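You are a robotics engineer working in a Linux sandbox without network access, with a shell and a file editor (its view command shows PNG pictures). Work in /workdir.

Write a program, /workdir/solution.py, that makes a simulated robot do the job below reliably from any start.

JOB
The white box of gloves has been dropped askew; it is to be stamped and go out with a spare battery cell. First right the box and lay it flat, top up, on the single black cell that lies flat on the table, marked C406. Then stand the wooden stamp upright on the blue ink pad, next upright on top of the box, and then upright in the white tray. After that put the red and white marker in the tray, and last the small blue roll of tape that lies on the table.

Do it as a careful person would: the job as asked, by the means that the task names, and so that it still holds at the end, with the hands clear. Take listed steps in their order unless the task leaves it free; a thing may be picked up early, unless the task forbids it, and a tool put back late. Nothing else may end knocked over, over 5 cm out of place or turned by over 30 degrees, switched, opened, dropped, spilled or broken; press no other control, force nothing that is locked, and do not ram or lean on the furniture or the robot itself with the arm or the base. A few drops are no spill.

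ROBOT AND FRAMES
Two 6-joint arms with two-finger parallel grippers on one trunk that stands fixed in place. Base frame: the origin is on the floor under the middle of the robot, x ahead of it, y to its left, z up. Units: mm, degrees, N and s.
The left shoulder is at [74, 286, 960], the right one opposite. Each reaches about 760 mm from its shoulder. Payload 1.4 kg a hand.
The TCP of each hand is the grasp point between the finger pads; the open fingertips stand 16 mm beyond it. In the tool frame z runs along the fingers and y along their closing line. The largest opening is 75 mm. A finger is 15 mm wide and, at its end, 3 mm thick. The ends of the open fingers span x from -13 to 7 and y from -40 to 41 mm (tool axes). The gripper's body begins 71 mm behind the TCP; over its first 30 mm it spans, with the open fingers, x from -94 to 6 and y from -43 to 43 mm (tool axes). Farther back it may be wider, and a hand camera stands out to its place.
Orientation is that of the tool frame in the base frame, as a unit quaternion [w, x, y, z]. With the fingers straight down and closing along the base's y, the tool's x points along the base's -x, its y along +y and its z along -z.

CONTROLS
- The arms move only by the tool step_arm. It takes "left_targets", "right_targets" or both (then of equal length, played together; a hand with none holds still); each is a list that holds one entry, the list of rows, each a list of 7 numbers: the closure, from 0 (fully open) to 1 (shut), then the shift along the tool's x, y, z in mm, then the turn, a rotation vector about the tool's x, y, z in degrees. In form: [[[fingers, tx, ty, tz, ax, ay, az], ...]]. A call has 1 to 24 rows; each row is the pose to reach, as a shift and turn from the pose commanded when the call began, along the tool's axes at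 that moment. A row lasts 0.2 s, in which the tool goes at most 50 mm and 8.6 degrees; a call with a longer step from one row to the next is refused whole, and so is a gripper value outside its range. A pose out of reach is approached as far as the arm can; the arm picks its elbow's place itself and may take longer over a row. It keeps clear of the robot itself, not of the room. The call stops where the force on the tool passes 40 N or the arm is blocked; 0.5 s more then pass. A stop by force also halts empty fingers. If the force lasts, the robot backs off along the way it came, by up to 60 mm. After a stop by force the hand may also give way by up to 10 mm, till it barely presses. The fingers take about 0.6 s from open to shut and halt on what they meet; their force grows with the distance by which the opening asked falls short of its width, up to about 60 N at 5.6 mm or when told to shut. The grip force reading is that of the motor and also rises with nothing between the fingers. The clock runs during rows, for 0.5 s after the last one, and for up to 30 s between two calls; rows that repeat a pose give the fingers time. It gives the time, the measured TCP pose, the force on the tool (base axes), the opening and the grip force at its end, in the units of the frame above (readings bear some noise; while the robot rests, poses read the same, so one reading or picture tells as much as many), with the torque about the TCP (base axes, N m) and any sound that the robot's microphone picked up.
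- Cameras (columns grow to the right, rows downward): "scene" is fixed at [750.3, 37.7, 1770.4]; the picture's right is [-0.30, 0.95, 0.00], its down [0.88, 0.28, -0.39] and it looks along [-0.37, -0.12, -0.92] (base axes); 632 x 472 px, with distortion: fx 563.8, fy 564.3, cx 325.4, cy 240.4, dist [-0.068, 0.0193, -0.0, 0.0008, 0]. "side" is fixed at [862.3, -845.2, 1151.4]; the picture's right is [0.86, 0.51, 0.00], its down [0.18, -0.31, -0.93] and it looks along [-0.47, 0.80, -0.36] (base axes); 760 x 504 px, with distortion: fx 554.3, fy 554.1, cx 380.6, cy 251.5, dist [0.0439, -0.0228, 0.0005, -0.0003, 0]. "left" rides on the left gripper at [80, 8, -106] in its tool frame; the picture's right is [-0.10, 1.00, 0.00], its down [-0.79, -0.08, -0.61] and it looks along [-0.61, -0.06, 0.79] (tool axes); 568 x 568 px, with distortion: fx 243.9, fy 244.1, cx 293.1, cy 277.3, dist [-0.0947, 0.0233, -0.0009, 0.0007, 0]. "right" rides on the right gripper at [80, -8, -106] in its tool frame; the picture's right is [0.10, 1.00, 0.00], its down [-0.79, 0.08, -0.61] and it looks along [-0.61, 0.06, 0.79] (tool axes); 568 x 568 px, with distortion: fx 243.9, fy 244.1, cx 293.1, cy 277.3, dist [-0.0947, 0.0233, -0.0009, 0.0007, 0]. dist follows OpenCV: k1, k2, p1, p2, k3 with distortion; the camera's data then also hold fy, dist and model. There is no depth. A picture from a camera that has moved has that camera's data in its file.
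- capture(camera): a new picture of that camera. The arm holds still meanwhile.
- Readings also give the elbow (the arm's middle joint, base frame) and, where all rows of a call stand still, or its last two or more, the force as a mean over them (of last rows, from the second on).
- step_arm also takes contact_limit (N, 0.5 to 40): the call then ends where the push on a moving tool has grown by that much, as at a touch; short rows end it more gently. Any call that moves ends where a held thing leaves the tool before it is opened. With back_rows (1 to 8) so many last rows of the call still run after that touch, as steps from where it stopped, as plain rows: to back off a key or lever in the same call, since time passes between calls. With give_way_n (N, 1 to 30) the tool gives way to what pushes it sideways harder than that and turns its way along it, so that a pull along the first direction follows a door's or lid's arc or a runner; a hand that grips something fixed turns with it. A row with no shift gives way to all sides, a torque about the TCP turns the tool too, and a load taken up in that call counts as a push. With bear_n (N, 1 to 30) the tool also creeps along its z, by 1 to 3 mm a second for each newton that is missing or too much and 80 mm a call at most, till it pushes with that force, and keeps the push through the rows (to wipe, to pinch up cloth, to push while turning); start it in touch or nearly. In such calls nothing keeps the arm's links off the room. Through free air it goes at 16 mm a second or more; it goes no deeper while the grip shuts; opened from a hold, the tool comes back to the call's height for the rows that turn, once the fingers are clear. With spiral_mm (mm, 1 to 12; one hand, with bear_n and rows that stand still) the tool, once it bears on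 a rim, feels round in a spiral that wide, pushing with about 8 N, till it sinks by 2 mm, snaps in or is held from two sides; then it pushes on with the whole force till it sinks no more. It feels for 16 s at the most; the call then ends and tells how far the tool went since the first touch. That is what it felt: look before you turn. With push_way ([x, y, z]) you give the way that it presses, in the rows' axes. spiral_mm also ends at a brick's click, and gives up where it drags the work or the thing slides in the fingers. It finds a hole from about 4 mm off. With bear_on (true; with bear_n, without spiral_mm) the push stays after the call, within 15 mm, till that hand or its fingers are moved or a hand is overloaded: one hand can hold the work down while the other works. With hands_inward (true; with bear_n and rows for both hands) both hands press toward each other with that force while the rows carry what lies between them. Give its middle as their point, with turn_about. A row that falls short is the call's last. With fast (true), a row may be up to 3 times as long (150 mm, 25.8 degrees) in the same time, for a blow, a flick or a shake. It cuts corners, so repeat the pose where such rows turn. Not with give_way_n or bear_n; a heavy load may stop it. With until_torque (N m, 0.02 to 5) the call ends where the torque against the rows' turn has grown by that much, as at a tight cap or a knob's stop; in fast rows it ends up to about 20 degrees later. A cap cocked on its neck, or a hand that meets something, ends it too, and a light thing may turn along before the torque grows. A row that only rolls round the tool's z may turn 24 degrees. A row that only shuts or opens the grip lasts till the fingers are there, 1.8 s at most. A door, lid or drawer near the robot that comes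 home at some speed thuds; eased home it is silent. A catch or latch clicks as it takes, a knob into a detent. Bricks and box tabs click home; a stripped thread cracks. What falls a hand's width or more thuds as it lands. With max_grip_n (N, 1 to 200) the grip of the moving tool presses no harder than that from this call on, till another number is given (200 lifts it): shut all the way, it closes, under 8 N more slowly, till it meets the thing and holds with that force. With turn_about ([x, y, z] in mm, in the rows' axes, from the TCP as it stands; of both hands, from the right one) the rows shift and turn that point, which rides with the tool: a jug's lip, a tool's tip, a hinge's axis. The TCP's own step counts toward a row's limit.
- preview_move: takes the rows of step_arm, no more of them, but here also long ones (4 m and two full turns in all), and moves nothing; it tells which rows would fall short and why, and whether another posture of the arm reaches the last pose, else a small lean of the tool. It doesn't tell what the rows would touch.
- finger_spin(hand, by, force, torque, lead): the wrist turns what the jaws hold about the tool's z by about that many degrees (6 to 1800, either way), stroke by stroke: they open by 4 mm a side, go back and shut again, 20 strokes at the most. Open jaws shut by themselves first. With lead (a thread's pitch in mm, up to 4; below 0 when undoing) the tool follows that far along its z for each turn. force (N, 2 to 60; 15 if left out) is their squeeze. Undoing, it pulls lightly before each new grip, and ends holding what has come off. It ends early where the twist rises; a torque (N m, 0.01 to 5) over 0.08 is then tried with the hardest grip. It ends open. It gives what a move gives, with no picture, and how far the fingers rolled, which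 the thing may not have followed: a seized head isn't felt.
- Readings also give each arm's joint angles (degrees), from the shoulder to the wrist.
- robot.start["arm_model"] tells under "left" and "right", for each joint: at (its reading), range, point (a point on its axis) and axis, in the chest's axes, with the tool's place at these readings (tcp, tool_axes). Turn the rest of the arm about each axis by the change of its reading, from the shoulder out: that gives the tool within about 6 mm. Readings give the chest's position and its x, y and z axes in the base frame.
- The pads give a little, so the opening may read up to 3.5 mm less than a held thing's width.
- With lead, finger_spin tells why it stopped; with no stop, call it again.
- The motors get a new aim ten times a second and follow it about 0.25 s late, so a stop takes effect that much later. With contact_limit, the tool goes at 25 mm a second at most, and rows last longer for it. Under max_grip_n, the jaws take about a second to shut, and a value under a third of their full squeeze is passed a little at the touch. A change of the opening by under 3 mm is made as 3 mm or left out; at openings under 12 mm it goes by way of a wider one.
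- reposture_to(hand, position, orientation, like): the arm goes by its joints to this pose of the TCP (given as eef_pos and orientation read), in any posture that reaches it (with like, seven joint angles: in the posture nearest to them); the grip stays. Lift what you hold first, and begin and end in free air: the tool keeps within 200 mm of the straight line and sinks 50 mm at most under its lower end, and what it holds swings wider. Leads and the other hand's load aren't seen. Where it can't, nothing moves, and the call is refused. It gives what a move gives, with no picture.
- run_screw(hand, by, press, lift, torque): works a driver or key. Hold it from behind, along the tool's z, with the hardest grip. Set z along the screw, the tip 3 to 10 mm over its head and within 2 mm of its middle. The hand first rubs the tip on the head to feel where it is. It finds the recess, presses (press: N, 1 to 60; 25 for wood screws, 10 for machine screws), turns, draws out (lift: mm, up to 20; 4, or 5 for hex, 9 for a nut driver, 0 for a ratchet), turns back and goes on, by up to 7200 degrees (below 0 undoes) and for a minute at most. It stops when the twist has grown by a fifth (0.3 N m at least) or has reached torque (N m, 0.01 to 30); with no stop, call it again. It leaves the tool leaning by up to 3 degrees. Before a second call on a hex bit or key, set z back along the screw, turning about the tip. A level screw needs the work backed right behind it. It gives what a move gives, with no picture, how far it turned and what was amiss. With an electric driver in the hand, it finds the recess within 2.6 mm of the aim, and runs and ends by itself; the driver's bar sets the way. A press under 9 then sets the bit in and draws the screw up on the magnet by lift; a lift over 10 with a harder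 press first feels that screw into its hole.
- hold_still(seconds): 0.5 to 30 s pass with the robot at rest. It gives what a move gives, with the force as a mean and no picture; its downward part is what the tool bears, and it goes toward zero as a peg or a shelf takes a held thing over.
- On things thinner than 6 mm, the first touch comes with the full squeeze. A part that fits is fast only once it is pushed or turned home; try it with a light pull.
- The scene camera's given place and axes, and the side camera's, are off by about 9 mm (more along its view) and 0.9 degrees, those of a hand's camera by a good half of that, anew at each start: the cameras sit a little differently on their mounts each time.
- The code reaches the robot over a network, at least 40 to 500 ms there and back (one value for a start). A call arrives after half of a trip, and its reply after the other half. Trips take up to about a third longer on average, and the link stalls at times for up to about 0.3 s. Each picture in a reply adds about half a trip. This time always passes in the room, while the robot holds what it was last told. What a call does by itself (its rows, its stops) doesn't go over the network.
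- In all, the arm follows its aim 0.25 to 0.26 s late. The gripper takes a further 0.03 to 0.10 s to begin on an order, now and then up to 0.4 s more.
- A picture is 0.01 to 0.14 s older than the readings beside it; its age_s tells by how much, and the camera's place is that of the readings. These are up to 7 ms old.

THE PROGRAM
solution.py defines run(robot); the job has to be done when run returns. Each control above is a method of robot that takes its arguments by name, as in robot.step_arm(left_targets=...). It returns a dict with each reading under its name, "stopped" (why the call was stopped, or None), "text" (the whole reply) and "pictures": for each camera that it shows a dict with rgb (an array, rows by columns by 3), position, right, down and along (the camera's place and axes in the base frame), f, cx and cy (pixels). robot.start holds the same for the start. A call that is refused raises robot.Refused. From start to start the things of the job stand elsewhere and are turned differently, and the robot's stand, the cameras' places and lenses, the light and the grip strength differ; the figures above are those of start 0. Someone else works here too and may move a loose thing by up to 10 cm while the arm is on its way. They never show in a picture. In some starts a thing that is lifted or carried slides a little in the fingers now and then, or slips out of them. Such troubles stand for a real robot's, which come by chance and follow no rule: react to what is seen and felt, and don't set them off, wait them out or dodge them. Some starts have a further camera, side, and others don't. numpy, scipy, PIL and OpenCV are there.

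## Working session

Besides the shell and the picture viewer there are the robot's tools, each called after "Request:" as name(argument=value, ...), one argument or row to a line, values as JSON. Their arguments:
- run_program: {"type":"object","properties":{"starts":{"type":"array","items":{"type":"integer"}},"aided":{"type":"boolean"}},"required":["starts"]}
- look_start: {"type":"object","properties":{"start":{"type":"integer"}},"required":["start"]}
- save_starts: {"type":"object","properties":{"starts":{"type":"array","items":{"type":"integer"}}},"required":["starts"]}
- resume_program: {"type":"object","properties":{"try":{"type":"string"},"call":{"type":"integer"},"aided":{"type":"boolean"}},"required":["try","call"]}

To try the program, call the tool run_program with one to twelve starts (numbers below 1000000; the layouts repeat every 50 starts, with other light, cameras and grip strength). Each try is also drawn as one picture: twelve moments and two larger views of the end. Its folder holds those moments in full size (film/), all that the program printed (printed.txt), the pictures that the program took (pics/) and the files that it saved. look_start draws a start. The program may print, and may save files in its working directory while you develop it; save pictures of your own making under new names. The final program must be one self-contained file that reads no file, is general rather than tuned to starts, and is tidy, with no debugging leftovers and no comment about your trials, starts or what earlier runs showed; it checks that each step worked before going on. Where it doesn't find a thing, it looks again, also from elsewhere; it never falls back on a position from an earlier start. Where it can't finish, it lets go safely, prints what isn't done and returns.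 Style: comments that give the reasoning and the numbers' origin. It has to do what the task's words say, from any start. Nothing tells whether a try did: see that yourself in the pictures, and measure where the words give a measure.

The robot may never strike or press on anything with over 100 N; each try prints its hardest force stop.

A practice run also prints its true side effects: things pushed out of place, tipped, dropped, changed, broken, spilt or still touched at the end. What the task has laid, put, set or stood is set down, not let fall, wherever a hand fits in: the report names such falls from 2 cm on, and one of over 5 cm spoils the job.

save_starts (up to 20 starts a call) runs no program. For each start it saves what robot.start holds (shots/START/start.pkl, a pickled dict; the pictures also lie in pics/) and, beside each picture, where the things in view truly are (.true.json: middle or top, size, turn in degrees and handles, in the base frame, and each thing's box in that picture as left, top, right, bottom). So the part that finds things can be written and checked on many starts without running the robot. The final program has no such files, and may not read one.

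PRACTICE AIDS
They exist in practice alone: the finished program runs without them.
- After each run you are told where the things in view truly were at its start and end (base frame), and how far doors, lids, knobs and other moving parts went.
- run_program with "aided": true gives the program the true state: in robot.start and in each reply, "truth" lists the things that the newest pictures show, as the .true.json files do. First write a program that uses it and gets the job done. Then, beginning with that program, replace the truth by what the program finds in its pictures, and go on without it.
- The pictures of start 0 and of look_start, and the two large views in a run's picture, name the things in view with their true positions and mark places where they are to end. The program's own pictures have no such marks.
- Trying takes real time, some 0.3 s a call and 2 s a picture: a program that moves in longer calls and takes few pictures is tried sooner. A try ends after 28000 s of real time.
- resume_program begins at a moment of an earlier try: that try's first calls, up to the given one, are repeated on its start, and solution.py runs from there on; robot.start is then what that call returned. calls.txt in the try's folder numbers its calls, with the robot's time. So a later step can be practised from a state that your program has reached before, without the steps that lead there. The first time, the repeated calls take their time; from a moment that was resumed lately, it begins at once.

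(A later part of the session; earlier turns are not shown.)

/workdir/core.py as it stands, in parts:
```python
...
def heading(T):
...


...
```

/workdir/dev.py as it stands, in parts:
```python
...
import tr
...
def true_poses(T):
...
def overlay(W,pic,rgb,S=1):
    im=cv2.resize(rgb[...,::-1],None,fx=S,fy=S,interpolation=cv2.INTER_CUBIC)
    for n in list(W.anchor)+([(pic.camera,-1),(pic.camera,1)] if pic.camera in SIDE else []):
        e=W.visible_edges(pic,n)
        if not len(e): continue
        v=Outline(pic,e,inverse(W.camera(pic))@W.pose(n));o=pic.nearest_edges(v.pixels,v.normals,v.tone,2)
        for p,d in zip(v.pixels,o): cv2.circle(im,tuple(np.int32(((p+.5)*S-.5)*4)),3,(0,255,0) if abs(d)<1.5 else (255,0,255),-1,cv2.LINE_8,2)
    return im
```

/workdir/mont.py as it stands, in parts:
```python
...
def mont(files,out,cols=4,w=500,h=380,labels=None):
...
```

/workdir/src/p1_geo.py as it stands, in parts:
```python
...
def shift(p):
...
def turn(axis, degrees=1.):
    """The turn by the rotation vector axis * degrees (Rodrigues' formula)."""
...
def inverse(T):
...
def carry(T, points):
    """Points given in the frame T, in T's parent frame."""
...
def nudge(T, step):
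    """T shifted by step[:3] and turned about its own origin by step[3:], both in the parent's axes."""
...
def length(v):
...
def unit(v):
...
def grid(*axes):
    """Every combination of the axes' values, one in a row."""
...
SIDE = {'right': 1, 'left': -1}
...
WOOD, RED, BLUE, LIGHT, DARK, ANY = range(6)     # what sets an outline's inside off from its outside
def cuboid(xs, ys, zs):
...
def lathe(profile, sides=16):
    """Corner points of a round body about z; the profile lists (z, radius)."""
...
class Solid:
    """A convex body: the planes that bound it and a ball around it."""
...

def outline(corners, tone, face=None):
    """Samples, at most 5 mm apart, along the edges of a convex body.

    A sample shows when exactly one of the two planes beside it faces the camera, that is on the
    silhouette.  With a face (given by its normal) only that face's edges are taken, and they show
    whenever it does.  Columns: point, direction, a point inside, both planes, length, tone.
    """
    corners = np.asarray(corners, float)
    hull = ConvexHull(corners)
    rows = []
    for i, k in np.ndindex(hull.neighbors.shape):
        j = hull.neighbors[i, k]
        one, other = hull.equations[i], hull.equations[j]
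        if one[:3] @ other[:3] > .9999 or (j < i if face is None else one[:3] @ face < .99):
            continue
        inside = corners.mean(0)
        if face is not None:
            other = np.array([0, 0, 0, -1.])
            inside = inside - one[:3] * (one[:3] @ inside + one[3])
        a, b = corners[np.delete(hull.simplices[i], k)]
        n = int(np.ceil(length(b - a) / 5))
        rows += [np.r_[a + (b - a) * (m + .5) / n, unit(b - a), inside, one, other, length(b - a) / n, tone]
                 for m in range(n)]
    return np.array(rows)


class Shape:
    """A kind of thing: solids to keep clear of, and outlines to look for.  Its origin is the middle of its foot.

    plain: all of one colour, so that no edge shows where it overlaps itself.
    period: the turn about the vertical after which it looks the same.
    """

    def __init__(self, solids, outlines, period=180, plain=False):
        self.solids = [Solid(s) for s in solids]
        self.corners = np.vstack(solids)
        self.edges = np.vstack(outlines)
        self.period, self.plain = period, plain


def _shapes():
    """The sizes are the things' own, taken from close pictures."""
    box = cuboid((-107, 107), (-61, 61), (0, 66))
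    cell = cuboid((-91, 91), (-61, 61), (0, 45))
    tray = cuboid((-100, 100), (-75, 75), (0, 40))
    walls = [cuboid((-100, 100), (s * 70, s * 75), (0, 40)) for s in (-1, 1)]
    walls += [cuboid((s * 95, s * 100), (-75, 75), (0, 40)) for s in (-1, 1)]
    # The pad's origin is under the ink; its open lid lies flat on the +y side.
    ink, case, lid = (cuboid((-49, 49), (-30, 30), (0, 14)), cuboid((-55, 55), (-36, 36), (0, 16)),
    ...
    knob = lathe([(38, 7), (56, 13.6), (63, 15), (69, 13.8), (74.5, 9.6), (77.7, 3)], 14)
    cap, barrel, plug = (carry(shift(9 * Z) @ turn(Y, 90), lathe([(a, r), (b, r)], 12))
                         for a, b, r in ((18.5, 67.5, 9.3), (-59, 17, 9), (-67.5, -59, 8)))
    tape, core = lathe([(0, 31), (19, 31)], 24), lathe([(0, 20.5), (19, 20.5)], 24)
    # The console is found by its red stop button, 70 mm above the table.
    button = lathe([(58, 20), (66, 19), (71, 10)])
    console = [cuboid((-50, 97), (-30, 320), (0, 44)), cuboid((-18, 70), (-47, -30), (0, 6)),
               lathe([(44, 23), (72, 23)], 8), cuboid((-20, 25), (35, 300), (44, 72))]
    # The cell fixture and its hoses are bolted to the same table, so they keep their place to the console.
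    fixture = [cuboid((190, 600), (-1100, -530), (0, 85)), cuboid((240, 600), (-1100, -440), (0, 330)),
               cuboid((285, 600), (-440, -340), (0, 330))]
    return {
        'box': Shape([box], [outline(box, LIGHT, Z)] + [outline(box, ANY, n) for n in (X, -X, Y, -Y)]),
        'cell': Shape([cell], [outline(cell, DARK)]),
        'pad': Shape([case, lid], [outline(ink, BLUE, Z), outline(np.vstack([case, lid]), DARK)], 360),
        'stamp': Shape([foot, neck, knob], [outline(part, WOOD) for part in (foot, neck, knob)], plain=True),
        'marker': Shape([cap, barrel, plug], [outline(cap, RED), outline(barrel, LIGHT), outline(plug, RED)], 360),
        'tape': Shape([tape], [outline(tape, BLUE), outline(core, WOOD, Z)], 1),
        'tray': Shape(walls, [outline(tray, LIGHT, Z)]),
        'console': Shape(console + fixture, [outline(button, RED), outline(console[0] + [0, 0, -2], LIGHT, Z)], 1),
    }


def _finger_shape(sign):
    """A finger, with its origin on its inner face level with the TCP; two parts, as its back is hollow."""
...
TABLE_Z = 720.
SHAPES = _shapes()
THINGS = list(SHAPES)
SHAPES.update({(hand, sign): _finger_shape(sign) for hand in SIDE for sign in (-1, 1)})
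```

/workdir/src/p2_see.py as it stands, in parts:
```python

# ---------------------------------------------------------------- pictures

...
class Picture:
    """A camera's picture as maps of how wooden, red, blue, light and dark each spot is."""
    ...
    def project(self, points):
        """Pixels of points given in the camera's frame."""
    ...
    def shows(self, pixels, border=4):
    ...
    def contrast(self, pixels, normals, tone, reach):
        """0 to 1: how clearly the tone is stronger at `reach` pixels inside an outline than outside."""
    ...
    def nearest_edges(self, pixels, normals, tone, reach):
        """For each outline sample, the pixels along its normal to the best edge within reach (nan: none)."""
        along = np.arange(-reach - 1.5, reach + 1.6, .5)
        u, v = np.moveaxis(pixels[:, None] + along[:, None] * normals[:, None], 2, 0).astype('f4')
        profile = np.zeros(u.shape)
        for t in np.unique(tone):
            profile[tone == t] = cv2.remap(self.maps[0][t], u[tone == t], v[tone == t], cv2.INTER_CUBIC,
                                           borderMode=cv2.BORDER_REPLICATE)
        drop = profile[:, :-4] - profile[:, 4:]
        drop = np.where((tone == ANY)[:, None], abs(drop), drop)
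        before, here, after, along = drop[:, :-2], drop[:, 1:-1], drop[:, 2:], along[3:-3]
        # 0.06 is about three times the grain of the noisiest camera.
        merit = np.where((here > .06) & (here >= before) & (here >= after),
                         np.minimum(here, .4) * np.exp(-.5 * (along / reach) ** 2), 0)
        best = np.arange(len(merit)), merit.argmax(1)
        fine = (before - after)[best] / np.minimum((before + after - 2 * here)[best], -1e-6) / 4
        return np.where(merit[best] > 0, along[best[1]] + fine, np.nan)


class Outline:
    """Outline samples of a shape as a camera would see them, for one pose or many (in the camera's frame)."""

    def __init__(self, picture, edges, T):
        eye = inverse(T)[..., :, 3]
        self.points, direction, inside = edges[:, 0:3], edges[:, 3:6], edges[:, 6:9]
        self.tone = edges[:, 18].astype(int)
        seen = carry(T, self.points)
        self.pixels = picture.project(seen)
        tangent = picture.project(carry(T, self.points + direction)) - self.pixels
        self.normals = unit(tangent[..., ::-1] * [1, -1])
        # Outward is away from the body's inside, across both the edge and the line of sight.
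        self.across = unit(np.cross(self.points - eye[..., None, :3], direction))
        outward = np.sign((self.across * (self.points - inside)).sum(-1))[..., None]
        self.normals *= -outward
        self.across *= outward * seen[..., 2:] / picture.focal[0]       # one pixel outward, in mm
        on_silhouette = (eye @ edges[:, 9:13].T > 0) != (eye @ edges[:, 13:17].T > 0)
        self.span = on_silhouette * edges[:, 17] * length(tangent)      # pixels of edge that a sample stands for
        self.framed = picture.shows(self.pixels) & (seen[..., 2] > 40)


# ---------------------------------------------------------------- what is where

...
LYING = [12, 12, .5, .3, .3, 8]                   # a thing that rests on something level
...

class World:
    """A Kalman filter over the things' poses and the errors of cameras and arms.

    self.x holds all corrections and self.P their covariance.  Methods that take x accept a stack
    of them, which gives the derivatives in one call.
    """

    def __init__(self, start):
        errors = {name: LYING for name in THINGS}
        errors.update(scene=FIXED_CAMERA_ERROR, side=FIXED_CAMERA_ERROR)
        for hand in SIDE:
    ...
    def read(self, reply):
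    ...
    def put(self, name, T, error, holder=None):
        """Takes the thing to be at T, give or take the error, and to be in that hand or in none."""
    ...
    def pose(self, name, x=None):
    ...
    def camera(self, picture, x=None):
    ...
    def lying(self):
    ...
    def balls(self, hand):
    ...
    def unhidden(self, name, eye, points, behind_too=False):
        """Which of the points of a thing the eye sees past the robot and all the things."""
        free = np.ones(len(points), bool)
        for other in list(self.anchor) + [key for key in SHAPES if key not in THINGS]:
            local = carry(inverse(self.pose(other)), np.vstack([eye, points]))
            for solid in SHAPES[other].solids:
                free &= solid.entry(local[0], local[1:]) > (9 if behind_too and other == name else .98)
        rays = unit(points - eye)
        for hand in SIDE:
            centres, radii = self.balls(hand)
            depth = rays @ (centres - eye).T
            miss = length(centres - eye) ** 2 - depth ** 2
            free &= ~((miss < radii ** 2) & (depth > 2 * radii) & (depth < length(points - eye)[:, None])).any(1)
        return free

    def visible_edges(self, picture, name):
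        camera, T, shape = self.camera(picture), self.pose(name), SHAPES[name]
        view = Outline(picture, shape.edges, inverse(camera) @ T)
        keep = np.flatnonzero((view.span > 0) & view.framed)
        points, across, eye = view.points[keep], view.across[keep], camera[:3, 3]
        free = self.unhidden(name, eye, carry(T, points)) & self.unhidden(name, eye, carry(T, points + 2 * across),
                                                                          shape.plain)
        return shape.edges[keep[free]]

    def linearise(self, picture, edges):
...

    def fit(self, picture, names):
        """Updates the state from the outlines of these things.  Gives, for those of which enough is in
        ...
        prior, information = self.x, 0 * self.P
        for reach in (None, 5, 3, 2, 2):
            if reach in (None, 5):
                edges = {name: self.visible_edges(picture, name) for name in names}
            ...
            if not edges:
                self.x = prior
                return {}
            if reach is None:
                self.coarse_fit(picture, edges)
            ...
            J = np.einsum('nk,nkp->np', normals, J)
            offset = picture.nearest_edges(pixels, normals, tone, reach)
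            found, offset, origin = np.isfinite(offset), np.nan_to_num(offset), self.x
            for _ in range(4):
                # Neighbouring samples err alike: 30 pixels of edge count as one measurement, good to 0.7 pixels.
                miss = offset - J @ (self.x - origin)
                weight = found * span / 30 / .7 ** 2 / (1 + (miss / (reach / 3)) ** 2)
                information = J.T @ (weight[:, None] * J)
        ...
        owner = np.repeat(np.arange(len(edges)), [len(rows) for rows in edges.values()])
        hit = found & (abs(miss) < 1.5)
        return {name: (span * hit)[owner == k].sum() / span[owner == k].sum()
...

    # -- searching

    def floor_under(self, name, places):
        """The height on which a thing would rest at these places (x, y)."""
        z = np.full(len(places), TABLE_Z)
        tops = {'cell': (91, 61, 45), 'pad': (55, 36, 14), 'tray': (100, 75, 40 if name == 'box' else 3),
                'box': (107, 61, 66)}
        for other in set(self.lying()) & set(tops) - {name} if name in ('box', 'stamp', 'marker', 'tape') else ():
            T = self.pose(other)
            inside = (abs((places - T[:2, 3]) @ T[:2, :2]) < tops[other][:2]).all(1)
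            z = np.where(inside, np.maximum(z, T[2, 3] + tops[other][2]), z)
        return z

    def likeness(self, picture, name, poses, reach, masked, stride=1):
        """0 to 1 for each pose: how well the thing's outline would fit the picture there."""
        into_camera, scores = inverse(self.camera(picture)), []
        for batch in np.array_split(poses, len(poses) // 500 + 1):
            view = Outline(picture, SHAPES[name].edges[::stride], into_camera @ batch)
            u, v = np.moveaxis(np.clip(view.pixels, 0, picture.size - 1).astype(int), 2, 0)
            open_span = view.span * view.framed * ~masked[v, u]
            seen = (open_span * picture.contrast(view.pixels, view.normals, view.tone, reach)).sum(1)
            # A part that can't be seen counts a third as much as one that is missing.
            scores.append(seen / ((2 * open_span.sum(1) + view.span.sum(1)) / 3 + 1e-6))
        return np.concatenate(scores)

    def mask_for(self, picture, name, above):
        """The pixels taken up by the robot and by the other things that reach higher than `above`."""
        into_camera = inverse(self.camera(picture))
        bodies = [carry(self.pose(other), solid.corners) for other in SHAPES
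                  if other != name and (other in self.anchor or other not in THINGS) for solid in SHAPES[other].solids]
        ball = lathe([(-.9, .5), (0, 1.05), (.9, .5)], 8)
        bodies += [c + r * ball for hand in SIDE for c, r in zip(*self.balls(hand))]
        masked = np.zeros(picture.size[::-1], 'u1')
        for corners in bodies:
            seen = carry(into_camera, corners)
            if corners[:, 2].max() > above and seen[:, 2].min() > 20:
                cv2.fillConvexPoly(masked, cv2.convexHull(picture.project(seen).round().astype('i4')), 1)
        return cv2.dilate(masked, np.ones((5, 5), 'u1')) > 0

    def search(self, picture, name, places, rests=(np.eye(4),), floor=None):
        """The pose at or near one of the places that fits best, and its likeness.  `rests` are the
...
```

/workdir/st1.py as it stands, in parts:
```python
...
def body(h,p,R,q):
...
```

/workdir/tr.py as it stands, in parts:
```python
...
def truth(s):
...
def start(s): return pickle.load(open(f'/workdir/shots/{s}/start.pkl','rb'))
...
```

View /workdir/v/a.png

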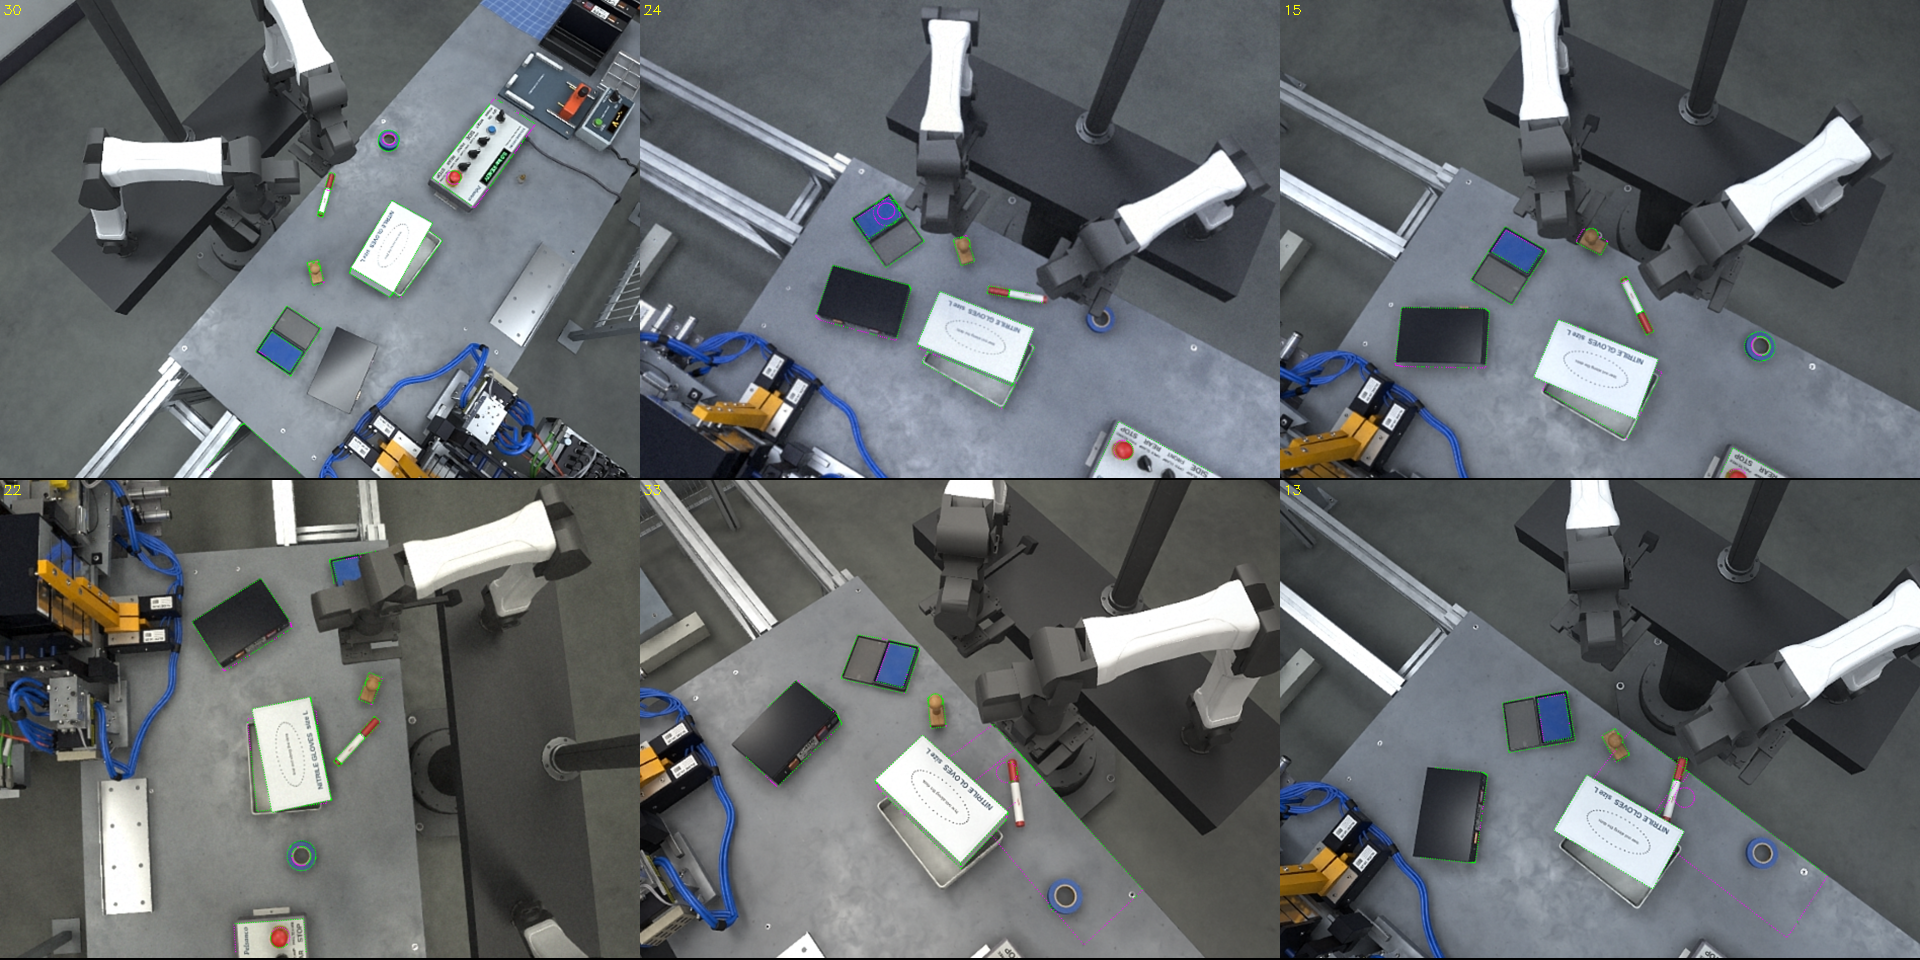

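```bash
cd /workdir/src; python3 - <<'E'
import re
s=open('p1_geo.py').read()
a=s.index('def outline(');b=s.index('def _shapes')
s=s[:a]+'''def outline(corners, tone, face=None):
    """Samples, at most 5 mm apart, along the edges of a convex body.

    A sample shows when exactly one of the two planes beside it faces the camera, that is on the
    silhouette.  With a face (given by its normal) only that face's edges are taken, and they show
    whenever it does.  Columns: point, direction, both planes, length, tone.
    """
    corners = np.asarray(corners, float)
    hull = ConvexHull(corners)
    rows = []
    for i, k in np.ndindex(hull.neighbors.shape):
        j = hull.neighbors[i, k]
        one, other = hull.equations[i], hull.equations[j]
        if one[:3] @ other[:3] > .9999 or (j < i if face is None else one[:3] @ face < .99):
            continue
        a, b = corners[np.delete(hull.simplices[i], k)]
        n = int(np.ceil(length(b - a) / 5))
        rows += [np.r_[a + (b - a) * (m + .5) / n, unit(np.cross(one[:3], other[:3])), one,
                       other if face is None else [0, 0, 0, -1], length(b - a) / n, tone] for m in range(n)]
    return np.array(rows)


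class Shape:
    """A kind of thing: solids to keep clear of, and outlines to look for.  Its origin is the middle of its foot.

    period: the turn about the vertical after which it looks the same.
    plain: all of one colour, so that no edge shows where it overlaps itself.
    pitch: how closely a search has to try it; thin lines need a fine one.
    """

    def __init__(self, solids, outlines, period=180, plain=False, pitch=12):
        self.solids = [Solid(s) for s in solids]
        self.corners = np.vstack(solids)
        self.edges = np.vstack(outlines)
        self.period, self.plain, self.pitch = period, plain, pitch


'''+s[b:]
a=s.index('    # The cell fixture');b=s.index('    return {\n')
s=s[:a]+s[b:]
s=s.replace("Shape(console + fixture,","Shape(console,")
s=s.replace("[outline(tray, LIGHT, Z)]),","[outline(tray, LIGHT, Z), outline(tray * [.96, .947, 1], DARK, Z)], pitch=5),")
s+='''# The cell fixture and its hoses are bolted to the same table as the console; these are in the console's frame.
FIXTURE = [Solid(cuboid((190, 600), (-1100, -530), (0, 85))), Solid(cuboid((240, 600), (-1100, -440), (0, 330))),
           Solid(cuboid((285, 600), (-440, -340), (0, 330)))]
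# What a thing may come to rest on besides the table: half the length and width of the surface, and its height.
RESTS_ON = {'box': {'tray': (100, 75, 40), 'cell': (91, 61, 45)},
            'stamp': {'tray': (100, 75, 3), 'pad': (55, 36, 14), 'cell': (91, 61, 45), 'box': (107, 61, 66)},
            'marker': {'tray': (100, 75, 3)}, 'tape': {'tray': (100, 75, 3)}}
'''
open('p1_geo.py','w').write(s)

s=open('p2_see.py').read()
a=s.index('class Outline');b=s.index('# ---------------------------------------------------------------- what is where')
s=s[:a]+'''class Outline:
    """Outline samples of a shape as a camera would see them, for one pose or many (in the camera's frame)."""

    def __init__(self, picture, edges, T):
        eye = inverse(T)[..., :, 3]
        self.points, self.tone = edges[:, :3], edges[:, 15].astype(int)
        seen = carry(T, self.points)
        self.pixels = picture.project(seen)
        tangent = picture.project(carry(T, self.points + edges[:, 3:6])) - self.pixels
        # Which of the two planes faces the camera tells on which side of the edge the outside is.
        self.sense = 1. * (eye @ edges[:, 6:10].T > 0) - (eye @ edges[:, 10:14].T > 0)
        stretch = length(tangent) + 1e-9
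        self.normals = tangent[..., ::-1] * [-1, 1] * (self.sense / stretch)[..., None]
        self.span = abs(self.sense) * edges[:, 14] * stretch      # pixels of edge that a sample stands for
        self.framed = picture.shows(self.pixels) & (seen[..., 2] > 40)


'''+s[b:]
s=s.replace('''the pixels along its normal to the best edge within reach (nan: none)."""''','''the pixels along its normal to the best edge within reach, and that edge's
        clearness from 0 (there is none) to 1."""''')
s=s.replace("        return np.where(merit[best] > 0, along[best[1]] + fine, np.nan)","        return np.where(merit[best] > 0, along[best[1]] + fine, 0), (merit[best] > 0) * np.minimum(here[best] / .15, 1)")
s=s.replace('''        points, across, eye = view.points[keep], view.across[keep], camera[:3, 3]
        free = self.unhidden(name, eye, carry(T, points)) & self.unhidden(name, eye, carry(T, points + 2 * across),
                                                                          shape.plain)
        return shape.edges[keep[free]]
''','''        points, eye = carry(T, view.points[keep]), camera[:3, 3]
        # An edge needs a free view two pixels outside it, too.
        outward = unit(np.cross(points - eye, shape.edges[keep, 3:6] @ T[:3, :3].T)) * view.sense[keep, None]
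        beside = points + outward * 2 * length(points - eye)[:, None] / picture.focal[0]
        return shape.edges[keep[self.unhidden(name, eye, points) & self.unhidden(name, eye, beside, shape.plain)]]
''')
s=s.replace('''            offset = picture.nearest_edges(pixels, normals, tone, reach)
            found, offset, origin = np.isfinite(offset), np.nan_to_num(offset), self.x
''','''            offset, clear = picture.nearest_edges(pixels, normals, tone, reach)
            origin = self.x
''').replace("weight = found * span","weight = clear * span").replace("hit = found & (abs(miss) < 1.5)","hit = clear * (abs(miss) < 1.5)")
a=s.index('    # -- searching')
s=s[:a]+'''    # -- searching

    def floor_under(self, name, places):
        """The height on which a thing would rest at these places (x, y)."""
        z = np.full(len(places), TABLE_Z)
        for other, (a, b, top) in RESTS_ON.get(name, {}).items():
            if other in self.lying():
                T = self.pose(other)
                z = np.maximum(z, (abs((places - T[:2, 3]) @ T[:2, :2]) < (a, b)).all(1) * (T[2, 3] + top))
        return z

    def mask_for(self, picture, name):
        """The pixels that belong to the robot and to other things, except those that this one may rest on."""
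        into_camera = inverse(self.camera(picture))
        others = [key for key in list(self.anchor) + FINGERS if key != name and key not in RESTS_ON.get(name, ())]
        bodies = [carry(self.pose(key), solid.corners) for key in others for solid in SHAPES[key].solids]
        ball = lathe([(-.9, .5), (0, 1.05), (.9, .5)], 8)
        bodies += [centre + radius * ball for hand in SIDE for centre, radius in zip(*self.balls(hand))]
        masked = np.zeros(picture.size[::-1], 'u1')
        for corners in bodies:
            seen = carry(into_camera, corners)
            if seen[:, 2].min() > 20:
                cv2.fillConvexPoly(masked, cv2.convexHull(picture.project(seen).round().astype('i4')), 1)
        return cv2.dilate(masked, np.ones((7, 7), 'u1')) > 0

    def likeness(self, picture, edges, poses, reach, masked):
        """0 to 1 for each pose: how well the outline would fit the picture there."""
        into_camera, scores = inverse(self.camera(picture)), []
        for batch in np.array_split(poses, len(poses) // 300 + 1):
            view = Outline(picture, edges, into_camera @ batch)
            u, v = np.moveaxis(np.clip(view.pixels, 0, picture.size - 1).astype(int), 2, 0)
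            open_span = view.span * view.framed * ~masked[v, u]
            seen = (open_span * picture.contrast(view.pixels, view.normals, view.tone, reach)).sum(1)
            # A part that can't be seen counts a third as much as one that is missing.
            scores.append(seen / ((2 * open_span.sum(1) + view.span.sum(1)) / 3 + 1e-6))
        return np.concatenate(scores)

    def search(self, picture, name, near=None, radius=0, rests=(np.eye(4),)):
        """The pose that fits best, or None; anywhere on the table or within the radius of a place.
        `rests` are the ways in which the thing may lie."""
        shape, into_camera, masked = SHAPES[name], inverse(self.camera(picture)), self.mask_for(picture, name)
        places = grid(*(np.arange(low, high, shape.pitch) for low, high in WORK_AREA))
        if near is not None:
            places = places[length(places - near[:2]) < radius]
        places = np.c_[places, self.floor_under(name, places)]
        middles = carry(into_camera, places + [0, 0, shape.edges[0, 2]])
        pixels = picture.project(middles)
        keep = picture.shows(pixels, -20) & (middles[:, 2] > 60)
        if not keep.any():
            return None
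        scale = picture.focal[0] / np.median(middles[keep, 2])      # pixels for a millimetre
        tone = int(shape.edges[0, 15])
        if tone in (WOOD, RED, BLUE):
            # Only places with the thing's own colour close by are worth trying.
            away = cv2.distanceTransform(((picture.maps[0][tone] < .2) | masked).astype('u1'), cv2.DIST_L2, 3)
            u, v = np.clip(pixels, 0, picture.size - 1).astype(int).T
            keep &= away[v, u] * middles[:, 2] / picture.focal[0] < (35 if name in ('marker', 'stamp') else 25)
        if not keep.any():
            return None
        size = length(shape.edges[:, :2]).max()
        step = np.degrees(1.9 * shape.pitch / max(size, 45))
        turns = np.concatenate([turn(Z, np.arange(0, shape.period if rest[2, 2] > .99 else 360, step)) @ rest
                                for rest in rests])
        poses = (shift(places[keep])[:, None] @ turns).reshape(-1, 4, 4)
        scores = self.likeness(picture, shape.edges[::len(shape.edges) // 50], poses,
                               np.clip(.7 * shape.pitch * scale, 1.5, 9), masked)
        # The best few are refined by ever smaller random steps.
        poses = poses[np.argsort(-scores)[:20]]
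        for step in shape.pitch * np.array([.5, .35, .25, .15, .1]):
            spread = [step, step, 0, 0, 0, np.degrees(step / size) * (shape.period > 1 or len(rests) > 1)]
            trials = nudge(poses[:, None], self.random.normal(size=(len(poses), 30, 6)) * spread)
            trials[:, 0] = poses
            scores = self.likeness(picture, shape.edges[::3], trials.reshape(-1, 4, 4), np.clip(step * scale, 1.5, 9),
                                   masked).reshape(len(poses), -1)
            poses, scores = trials[np.arange(len(poses)), scores.argmax(1)], scores.max(1)
        return poses[scores.argmax()] if scores.max() > .28 else None
'''
s=s.replace("for other in list(self.anchor) + [key for key in SHAPES if key not in THINGS]:","for other in list(self.anchor) + FINGERS:")
s=s.replace("\n\nclass World:","\nWORK_AREA = ((230, 800), (-520, 560))             # x and y of the table as far as the arms reach\n\n\nclass World:").replace("pads\n\nWORK_AREA","pads\nWORK_AREA")
open('p2_see.py','w').write(s)
s=open('p1_geo.py').read()
s=s.replace("SHAPES.update({(hand, sign): _finger_shape(sign) for hand in SIDE for sign in (-1, 1)})","FINGERS = [(hand, sign) for hand in SIDE for sign in (-1, 1)]\nSHAPES.update({finger: _finger_shape(finger[1]) for finger in FINGERS})")
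open('p1_geo.py','w').write(s)
E
cd ..; sed -i 's/o=pic.nearest_edges(v.pixels,v.normals,v.tone,2)/o,c=pic.nearest_edges(v.pixels,v.normals,v.tone,2);o[c==0]=9/' dev.py
cat > t2.py <<'E'
from dev import *
ims=[];lab=[]
for s in map(int,sys.argv[1:]):
    st=tr.start(s);W=World(st);TT=true_poses(tr.truth(s));pic=Picture('scene',st['pictures']['scene']);t=time.time();o=[]
    for n in ('box','pad','stamp','marker','tape','cell','tray','console'):
        T=W.search(pic,n,*((W.pose('box')[:3,3],70) if n=='tray' else ()))
        if T is None: o.append(n[:3]+' -');continue
        W.put(n,T,LYING if n!='box' else [20,20,40,.3,.3,8])
        if n=='box':
            W.fit(pic,[n]);T=W.pose(n);c=W.camera(pic)[:3,3];T[:3,3]+=(c-T[:3,3])*(760-T[2,3])/(c[2]-T[2,3]);W.put(n,T,LYING)
        sup=W.fit(pic,[n]).get(n,-1);T=W.pose(n)
        e=(T-TT[n])[:2,3] if n in TT else None
        if n=='box': e0=e
        d=length(e-e0) if e is not None else -1
        o.append(f'{n[:3]} {sup:.2f} {d:.0f}'+('!' if d>14 else ''))
        if sup<.55: del W.anchor[n]
    print(s,'%.0fs'%(time.time()-t),'|'.join(o),flush=True)
    ims.append(overlay(W,pic,st['pictures']['scene']['rgb'],2));lab.append(s)
mont(ims[:6],'v/a.png',3,640,480,lab)
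E
export OMP_NUM_THREADS=1 OPENBLAS_NUM_THREADS=1; (python3 t2.py $(seq 0 19) > o1.txt &  python3 t2.py $(seq 20 39) > o2.txt; wait); cat o1.txt o2.txt | cut -c1-150
```

```text
0 3s box 0.90 0|pad 0.91 3|sta 0.91 2|mar 0.89 5|tap 0.74 5|cel 0.82 7|tra 0.96 2|con 0.86 -1
1 3s box 0.94 0|pad 0.82 4|sta 0.87 3|mar 0.95 3|tap 0.79 2|cel 0.78 5|tra 0.08 27!|con -
2 3s box 0.90 0|pad 0.96 2|sta 0.71 2|mar 0.90 2|tap 0.77 2|cel 0.84 2|tra 0.26 6|con 0.86 2
3 3s box 1.00 0|pad 0.87 3|sta 0.93 2|mar 0.95 3|tap 0.80 2|cel 0.87 3|tra 0.24 28!|con 0.83 -1
4 3s box 1.00 0|pad 0.86 4|sta 0.88 2|mar 0.64 44!|tap 0.67 2|cel 0.70 9|tra 0.33 23!|con 0.75 2
5 3s box 1.00 0|pad 0.70 5|sta 0.88 3|mar 0.99 2|tap 0.73 2|cel 0.67 5|tra 0.20 26!|con 0.80 5
6 3s box 0.93 0|pad 0.86 3|sta 0.99 2|mar 0.94 3|tap 0.70 1|cel 0.83 3|tra 0.44 19!|con 0.67 -1
7 3s box 1.00 0|pad 0.87 3|sta 0.86 3|mar 0.94 4|tap 0.65 4|cel 0.86 0|tra 0.09 20!|con 0.70 7
8 3s box 0.95 0|pad 0.81 4|sta 0.79 1|mar 0.91 1|tap 0.81 3|cel 0.85 3|tra 0.22 14!|con -
9 3s box 1.00 0|pad 0.94 4|sta 0.98 2|mar 0.64 42!|tap 0.71 3|cel 0.91 9|tra 0.50 27!|con 0.71 6
10 3s box 1.00 0|pad 0.79 7|sta 0.96 3|mar 0.91 3|tap 0.82 3|cel 0.79 5|tra 0.28 22!|con 0.79 2
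11 3s box 1.00 0|pad 0.75 5|sta 0.82 2|mar 0.95 4|tap 0.72 3|cel 0.70 7|tra 0.31 30!|con -
12 3s box 1.00 0|pad 0.85 3|sta 0.98 2|mar 0.99 1|tap 0.76 1|cel 0.82 2|tra 0.33 29!|con 0.82 -1
13 3s box 1.00 0|pad 0.83 3|sta 0.95 1|mar 0.96 1|tap 0.85 3|cel 0.78 2|tra 0.26 27!|con -
14 3s box 1.00 0|pad 0.94 3|sta 0.81 4|mar 0.95 3|tap 0.83 3|cel 0.75 3|tra 0.21 25!|con -
15 3s box 1.00 0|pad 0.81 1|sta 0.75 1|mar 0.96 1|tap 0.78 1|cel 0.68 2|tra 0.24 29!|con 0.82 -1
16 3s box 1.00 0|pad 0.88 5|sta 0.98 2|mar 1.00 2|tap 0.75 2|cel 0.77 5|tra 0.31 23!|con 0.76 -1
17 3s box 0.97 0|pad 0.82 1|sta 0.88 1|mar 0.95 1|tap 0.77 0|cel 0.81 4|tra 0.21 17!|con 0.85 -1
18 3s box 0.87 0|pad 0.85 4|sta 0.73 3|mar 0.95 3|tap 0.73 4|cel 0.85 8|tra 0.98 1|con 0.86 3
19 3s box 1.00 0|pad 0.88 3|sta 0.73 3|mar 0.93 3|tap 0.85 3|cel 0.71 3|tra 0.36 0|con 0.84 -1
20 3s box 1.00 0|pad 0.80 8|sta 0.76 6|mar 0.95 2|tap 0.84 4|cel 0.72 5|tra 0.22 26!|con 0.80 3
21 3s box 0.93 0|pad 0.84 1|sta 0.72 4|mar 1.00 2|tap 0.67 2|cel 0.82 2|tra 0.41 2|con 0.67 2
22 3s box 1.00 0|pad 0.88 28!|sta 0.96 5|mar 0.95 4|tap 0.76 8|cel 0.82 7|tra 0.46 25!|con 0.68 14!
23 3s box 0.87 0|pad 0.88 2|sta 0.92 2|mar 0.95 3|tap 0.69 8|cel 0.96 6|tra 0.98 3|con 0.73 4
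24 3s box 0.96 0|pad 0.88 5|sta 0.86 2|mar 0.99 3|tap 0.59 5|cel 0.75 2|tra 0.44 19!|con 0.87 9
25 3s box 0.71 0|pad 0.79 376!|sta 0.87 379!|mar 0.82 377!|tap 0.68 379!|cel 0.79 375!|tra 0.37 37!|con -
26 3s box 1.00 0|pad 0.70 4|sta 0.82 1|mar 0.84 2|tap 0.76 0|cel 0.79 3|tra 0.36 1|con 0.87 3
27 3s box 1.00 0|pad 0.87 5|sta 0.80 3|mar 0.97 1|tap 0.75 3|cel 0.80 10|tra 0.25 29!|con 0.76 3
28 3s box 0.91 0|pad 0.89 3|sta 0.90 1|mar 0.84 43!|tap 0.76 1|cel 0.69 3|tra 0.19 24!|con 0.63 4
29 3s box 0.96 0|pad 0.80 4|sta 0.85 3|mar 0.95 4|tap 0.75 4|cel 0.78 2|tra 0.35 9|con 0.89 3
30 3s box 1.00 0|pad 0.97 2|sta 0.98 1|mar 0.94 1|tap 0.63 5|cel 0.95 320!|tra 0.30 15!|con 0.69 2
31 3s box 1.00 0|pad 0.80 3|sta 0.79 1|mar 0.95 2|tap 0.75 2|cel 0.83 2|tra 0.27 28!|con 0.86 -1
32 3s box 0.95 0|pad 0.99 1|sta 0.74 2|mar 0.93 1|tap 0.74 0|cel 0.77 1|tra 0.32 31!|con 0.79 -1
33 3s box 0.94 0|pad 0.84 6|sta 0.95 3|mar 0.94 3|tap 0.81 3|cel 0.88 6|tra 0.36 20!|con -
34 3s box 0.99 0|pad 0.86 4|sta 0.80 1|mar 0.89 2|tap 0.79 5|cel 0.71 1|tra 0.47 15!|con -
35 3s box 0.99 0|pad 0.83 4|sta 0.75 1|mar 0.94 2|tap 0.92 5|cel 0.93 2|tra 0.94 3|con 0.72 3
36 3s box 1.00 0|pad 0.94 2|sta 0.92 2|mar 0.95 3|tap 0.91 2|cel 0.92 2|tra 0.31 26!|con 0.81 3
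37 3s box 1.00 0|pad 0.83 2|sta 0.84 1|mar 0.94 1|tap 0.81 2|cel 0.83 2|tra 0.20 11|con 0.76 3
38 3s box 1.00 0|pad 0.75 3|sta 0.79 1|mar 0.95 1|tap 0.89 2|cel 0.85 8|tra 0.18 25!|con -
39 3s box 1.00 0|pad 0.89 5|sta 0.91 4|mar 1.00 3|tap 0.83 7|cel 0.77 5|tra 0.38 31!|con 0.59 15!
```

```bash
cd /workdir/src; python3 - <<'E'
s=open('p2_see.py').read()
s=s.replace('''    def fit(self, picture, names):''','''    def fit(self, picture, names, coarse=True):''')
s=s.replace("for reach in (None, 5, 3, 2, 2):\n            if reach in (None, 5):","for reach in (None, 5, 3, 2, 2) if coarse else (3, 2, 2):\n            if reach != 2:")
open('p2_see.py','w').write(s)
E
cd ..; cat > t2.py <<'E'
from dev import *
ims=[];lab=[]
for s in map(int,sys.argv[1:]):
    st=tr.start(s);W=World(st);TT=true_poses(tr.truth(s));pic=Picture('scene',st['pictures']['scene']);t=time.time();o=[]
    for n in ('box','pad','stamp','marker','tape','console','cell','tray'):
        T=W.search(pic,n,*((W.pose('box')[:3,3],70) if n=='tray' else ()),**(dict(rests=[shift(40*Z)]) if n=='box' else {}))
        if T is None: o.append(n[:3]+' -');continue
        W.put(n,T,LYING)
        sup=W.fit(pic,[n],False).get(n,-1);T=W.pose(n)
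        e=(T-TT[n])[:2,3] if n in TT else None
        if n=='box': e0=e
        d=length(e-e0) if e is not None else -1
        o.append(f'{n[:3]} {sup:.2f} {d:.0f}'+('!' if d>12 else ''))
        if sup<.55: del W.anchor[n]
    print(s,'%.0fs'%(time.time()-t),'|'.join(o),flush=True)
    ims.append(overlay(W,pic,st['pictures']['scene']['rgb'],2));lab.append(s)
mont(ims[:6],'v/a.png',3,640,480,lab)
E
export OMP_NUM_THREADS=1 OPENBLAS_NUM_THREADS=1; (python3 t2.py $(seq 0 19) > o1.txt &  python3 t2.py $(seq 20 39) > o2.txt; wait); cat o1.txt o2.txt | grep '!' | cut -c1-150; cat o1.txt o2.txt | grep -o 'tra.*' | tr '\n' ' '
```

```text
4 3s box 1.00 0|pad 0.88 3|sta 0.88 3|mar 0.65 43!|tap 0.67 2|con 0.76 3|cel 0.70 9|tra 0.90 2
9 3s box 1.00 0|pad 0.93 4|sta 0.98 2|mar 0.65 42!|tap 0.72 3|con 0.71 2|cel 0.90 8|tra 0.87 2
22 3s box 1.00 0|pad 0.91 27!|sta 0.96 5|mar 0.95 4|tap 0.76 8|con 0.68 9|cel 0.82 7|tra 0.89 3
28 3s box 0.87 0|pad 0.89 3|sta 0.88 1|mar 0.89 43!|tap 0.76 1|con 0.63 3|cel 0.79 7|tra 0.92 2
30 3s box 1.00 0|pad 0.96 2|sta 0.97 1|mar 0.94 1|tap 0.64 5|con 0.69 3|cel 0.94 321!|tra 0.91 1
tra 0.96 2 tra 0.96 2 tra 0.95 2 tra 0.97 1 tra 0.90 2 tra 0.95 2 tra 0.96 2 tra 0.90 2 tra 0.99 2 tra 0.87 2 tra 0.97 1 tra 0.92 3 tra 0.92 2 tra 0.94 2 tra 0.96 1 tra 0.88 2 tra 0.88 1 tra 0.95 2 tra 0.98 1 tra 0.95 3 tra 0.99 1 tra 0.94 3 tra 0.89 3 tra 0.98 3 tra 0.91 2 tra 0.93 1 tra 0.96 2 tra 0.90 2 tra 0.92 2 tra 0.98 1 tra 0.91 1 tra 0.96 2 tra 0.98 1 tra 0.97 1 tra 0.98 4 tra 0.95 2 tra 0.96 0 tra 0.96 2 tra 0.97 1 tra 0.94 2 
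```

```bash
cd /workdir; export OMP_NUM_THREADS=1 OPENBLAS_NUM_THREADS=1; cat > t3.py <<'E'
from dev import *
ims=[]
for s in (4,9,28):
    st=tr.start(s);W=World(st);TT=true_poses(tr.truth(s));pic=Picture('scene',st['pictures']['scene'])
    T=W.search(pic,'marker');W.put('marker',T,LYING);print(T[:3,3],heading(T),TT['marker'][:3,3],heading(TT['marker']))
    u=pic.project(carry(inverse(W.camera(pic)),T[None,:3,3]))[0]
    ims.append(cv2.getRectSubPix(overlay(W,pic,st['pictures']['scene']['rgb'],4),(400,400),tuple(u*4)))
    ims.append(cv2.getRectSubPix(np.uint8(np.clip(np.dstack([pic.maps[0][k] for k in (2,0,1)])*250,0,255)),(100,100),tuple(u)))
mont(ims,'v/a.png',6,300,300)
E
python3 t3.py
```

```text
[391.6 175.2 720. ] -47.536194896254 [347. 189. 720.] 131.99999999999997
[378.3  82.4 720. ] -17.827250389159396 [344.  97. 720.] 161.0
[529.2 444.  720. ] -60.81686908994953 [331. 288. 720.] -171.0
```

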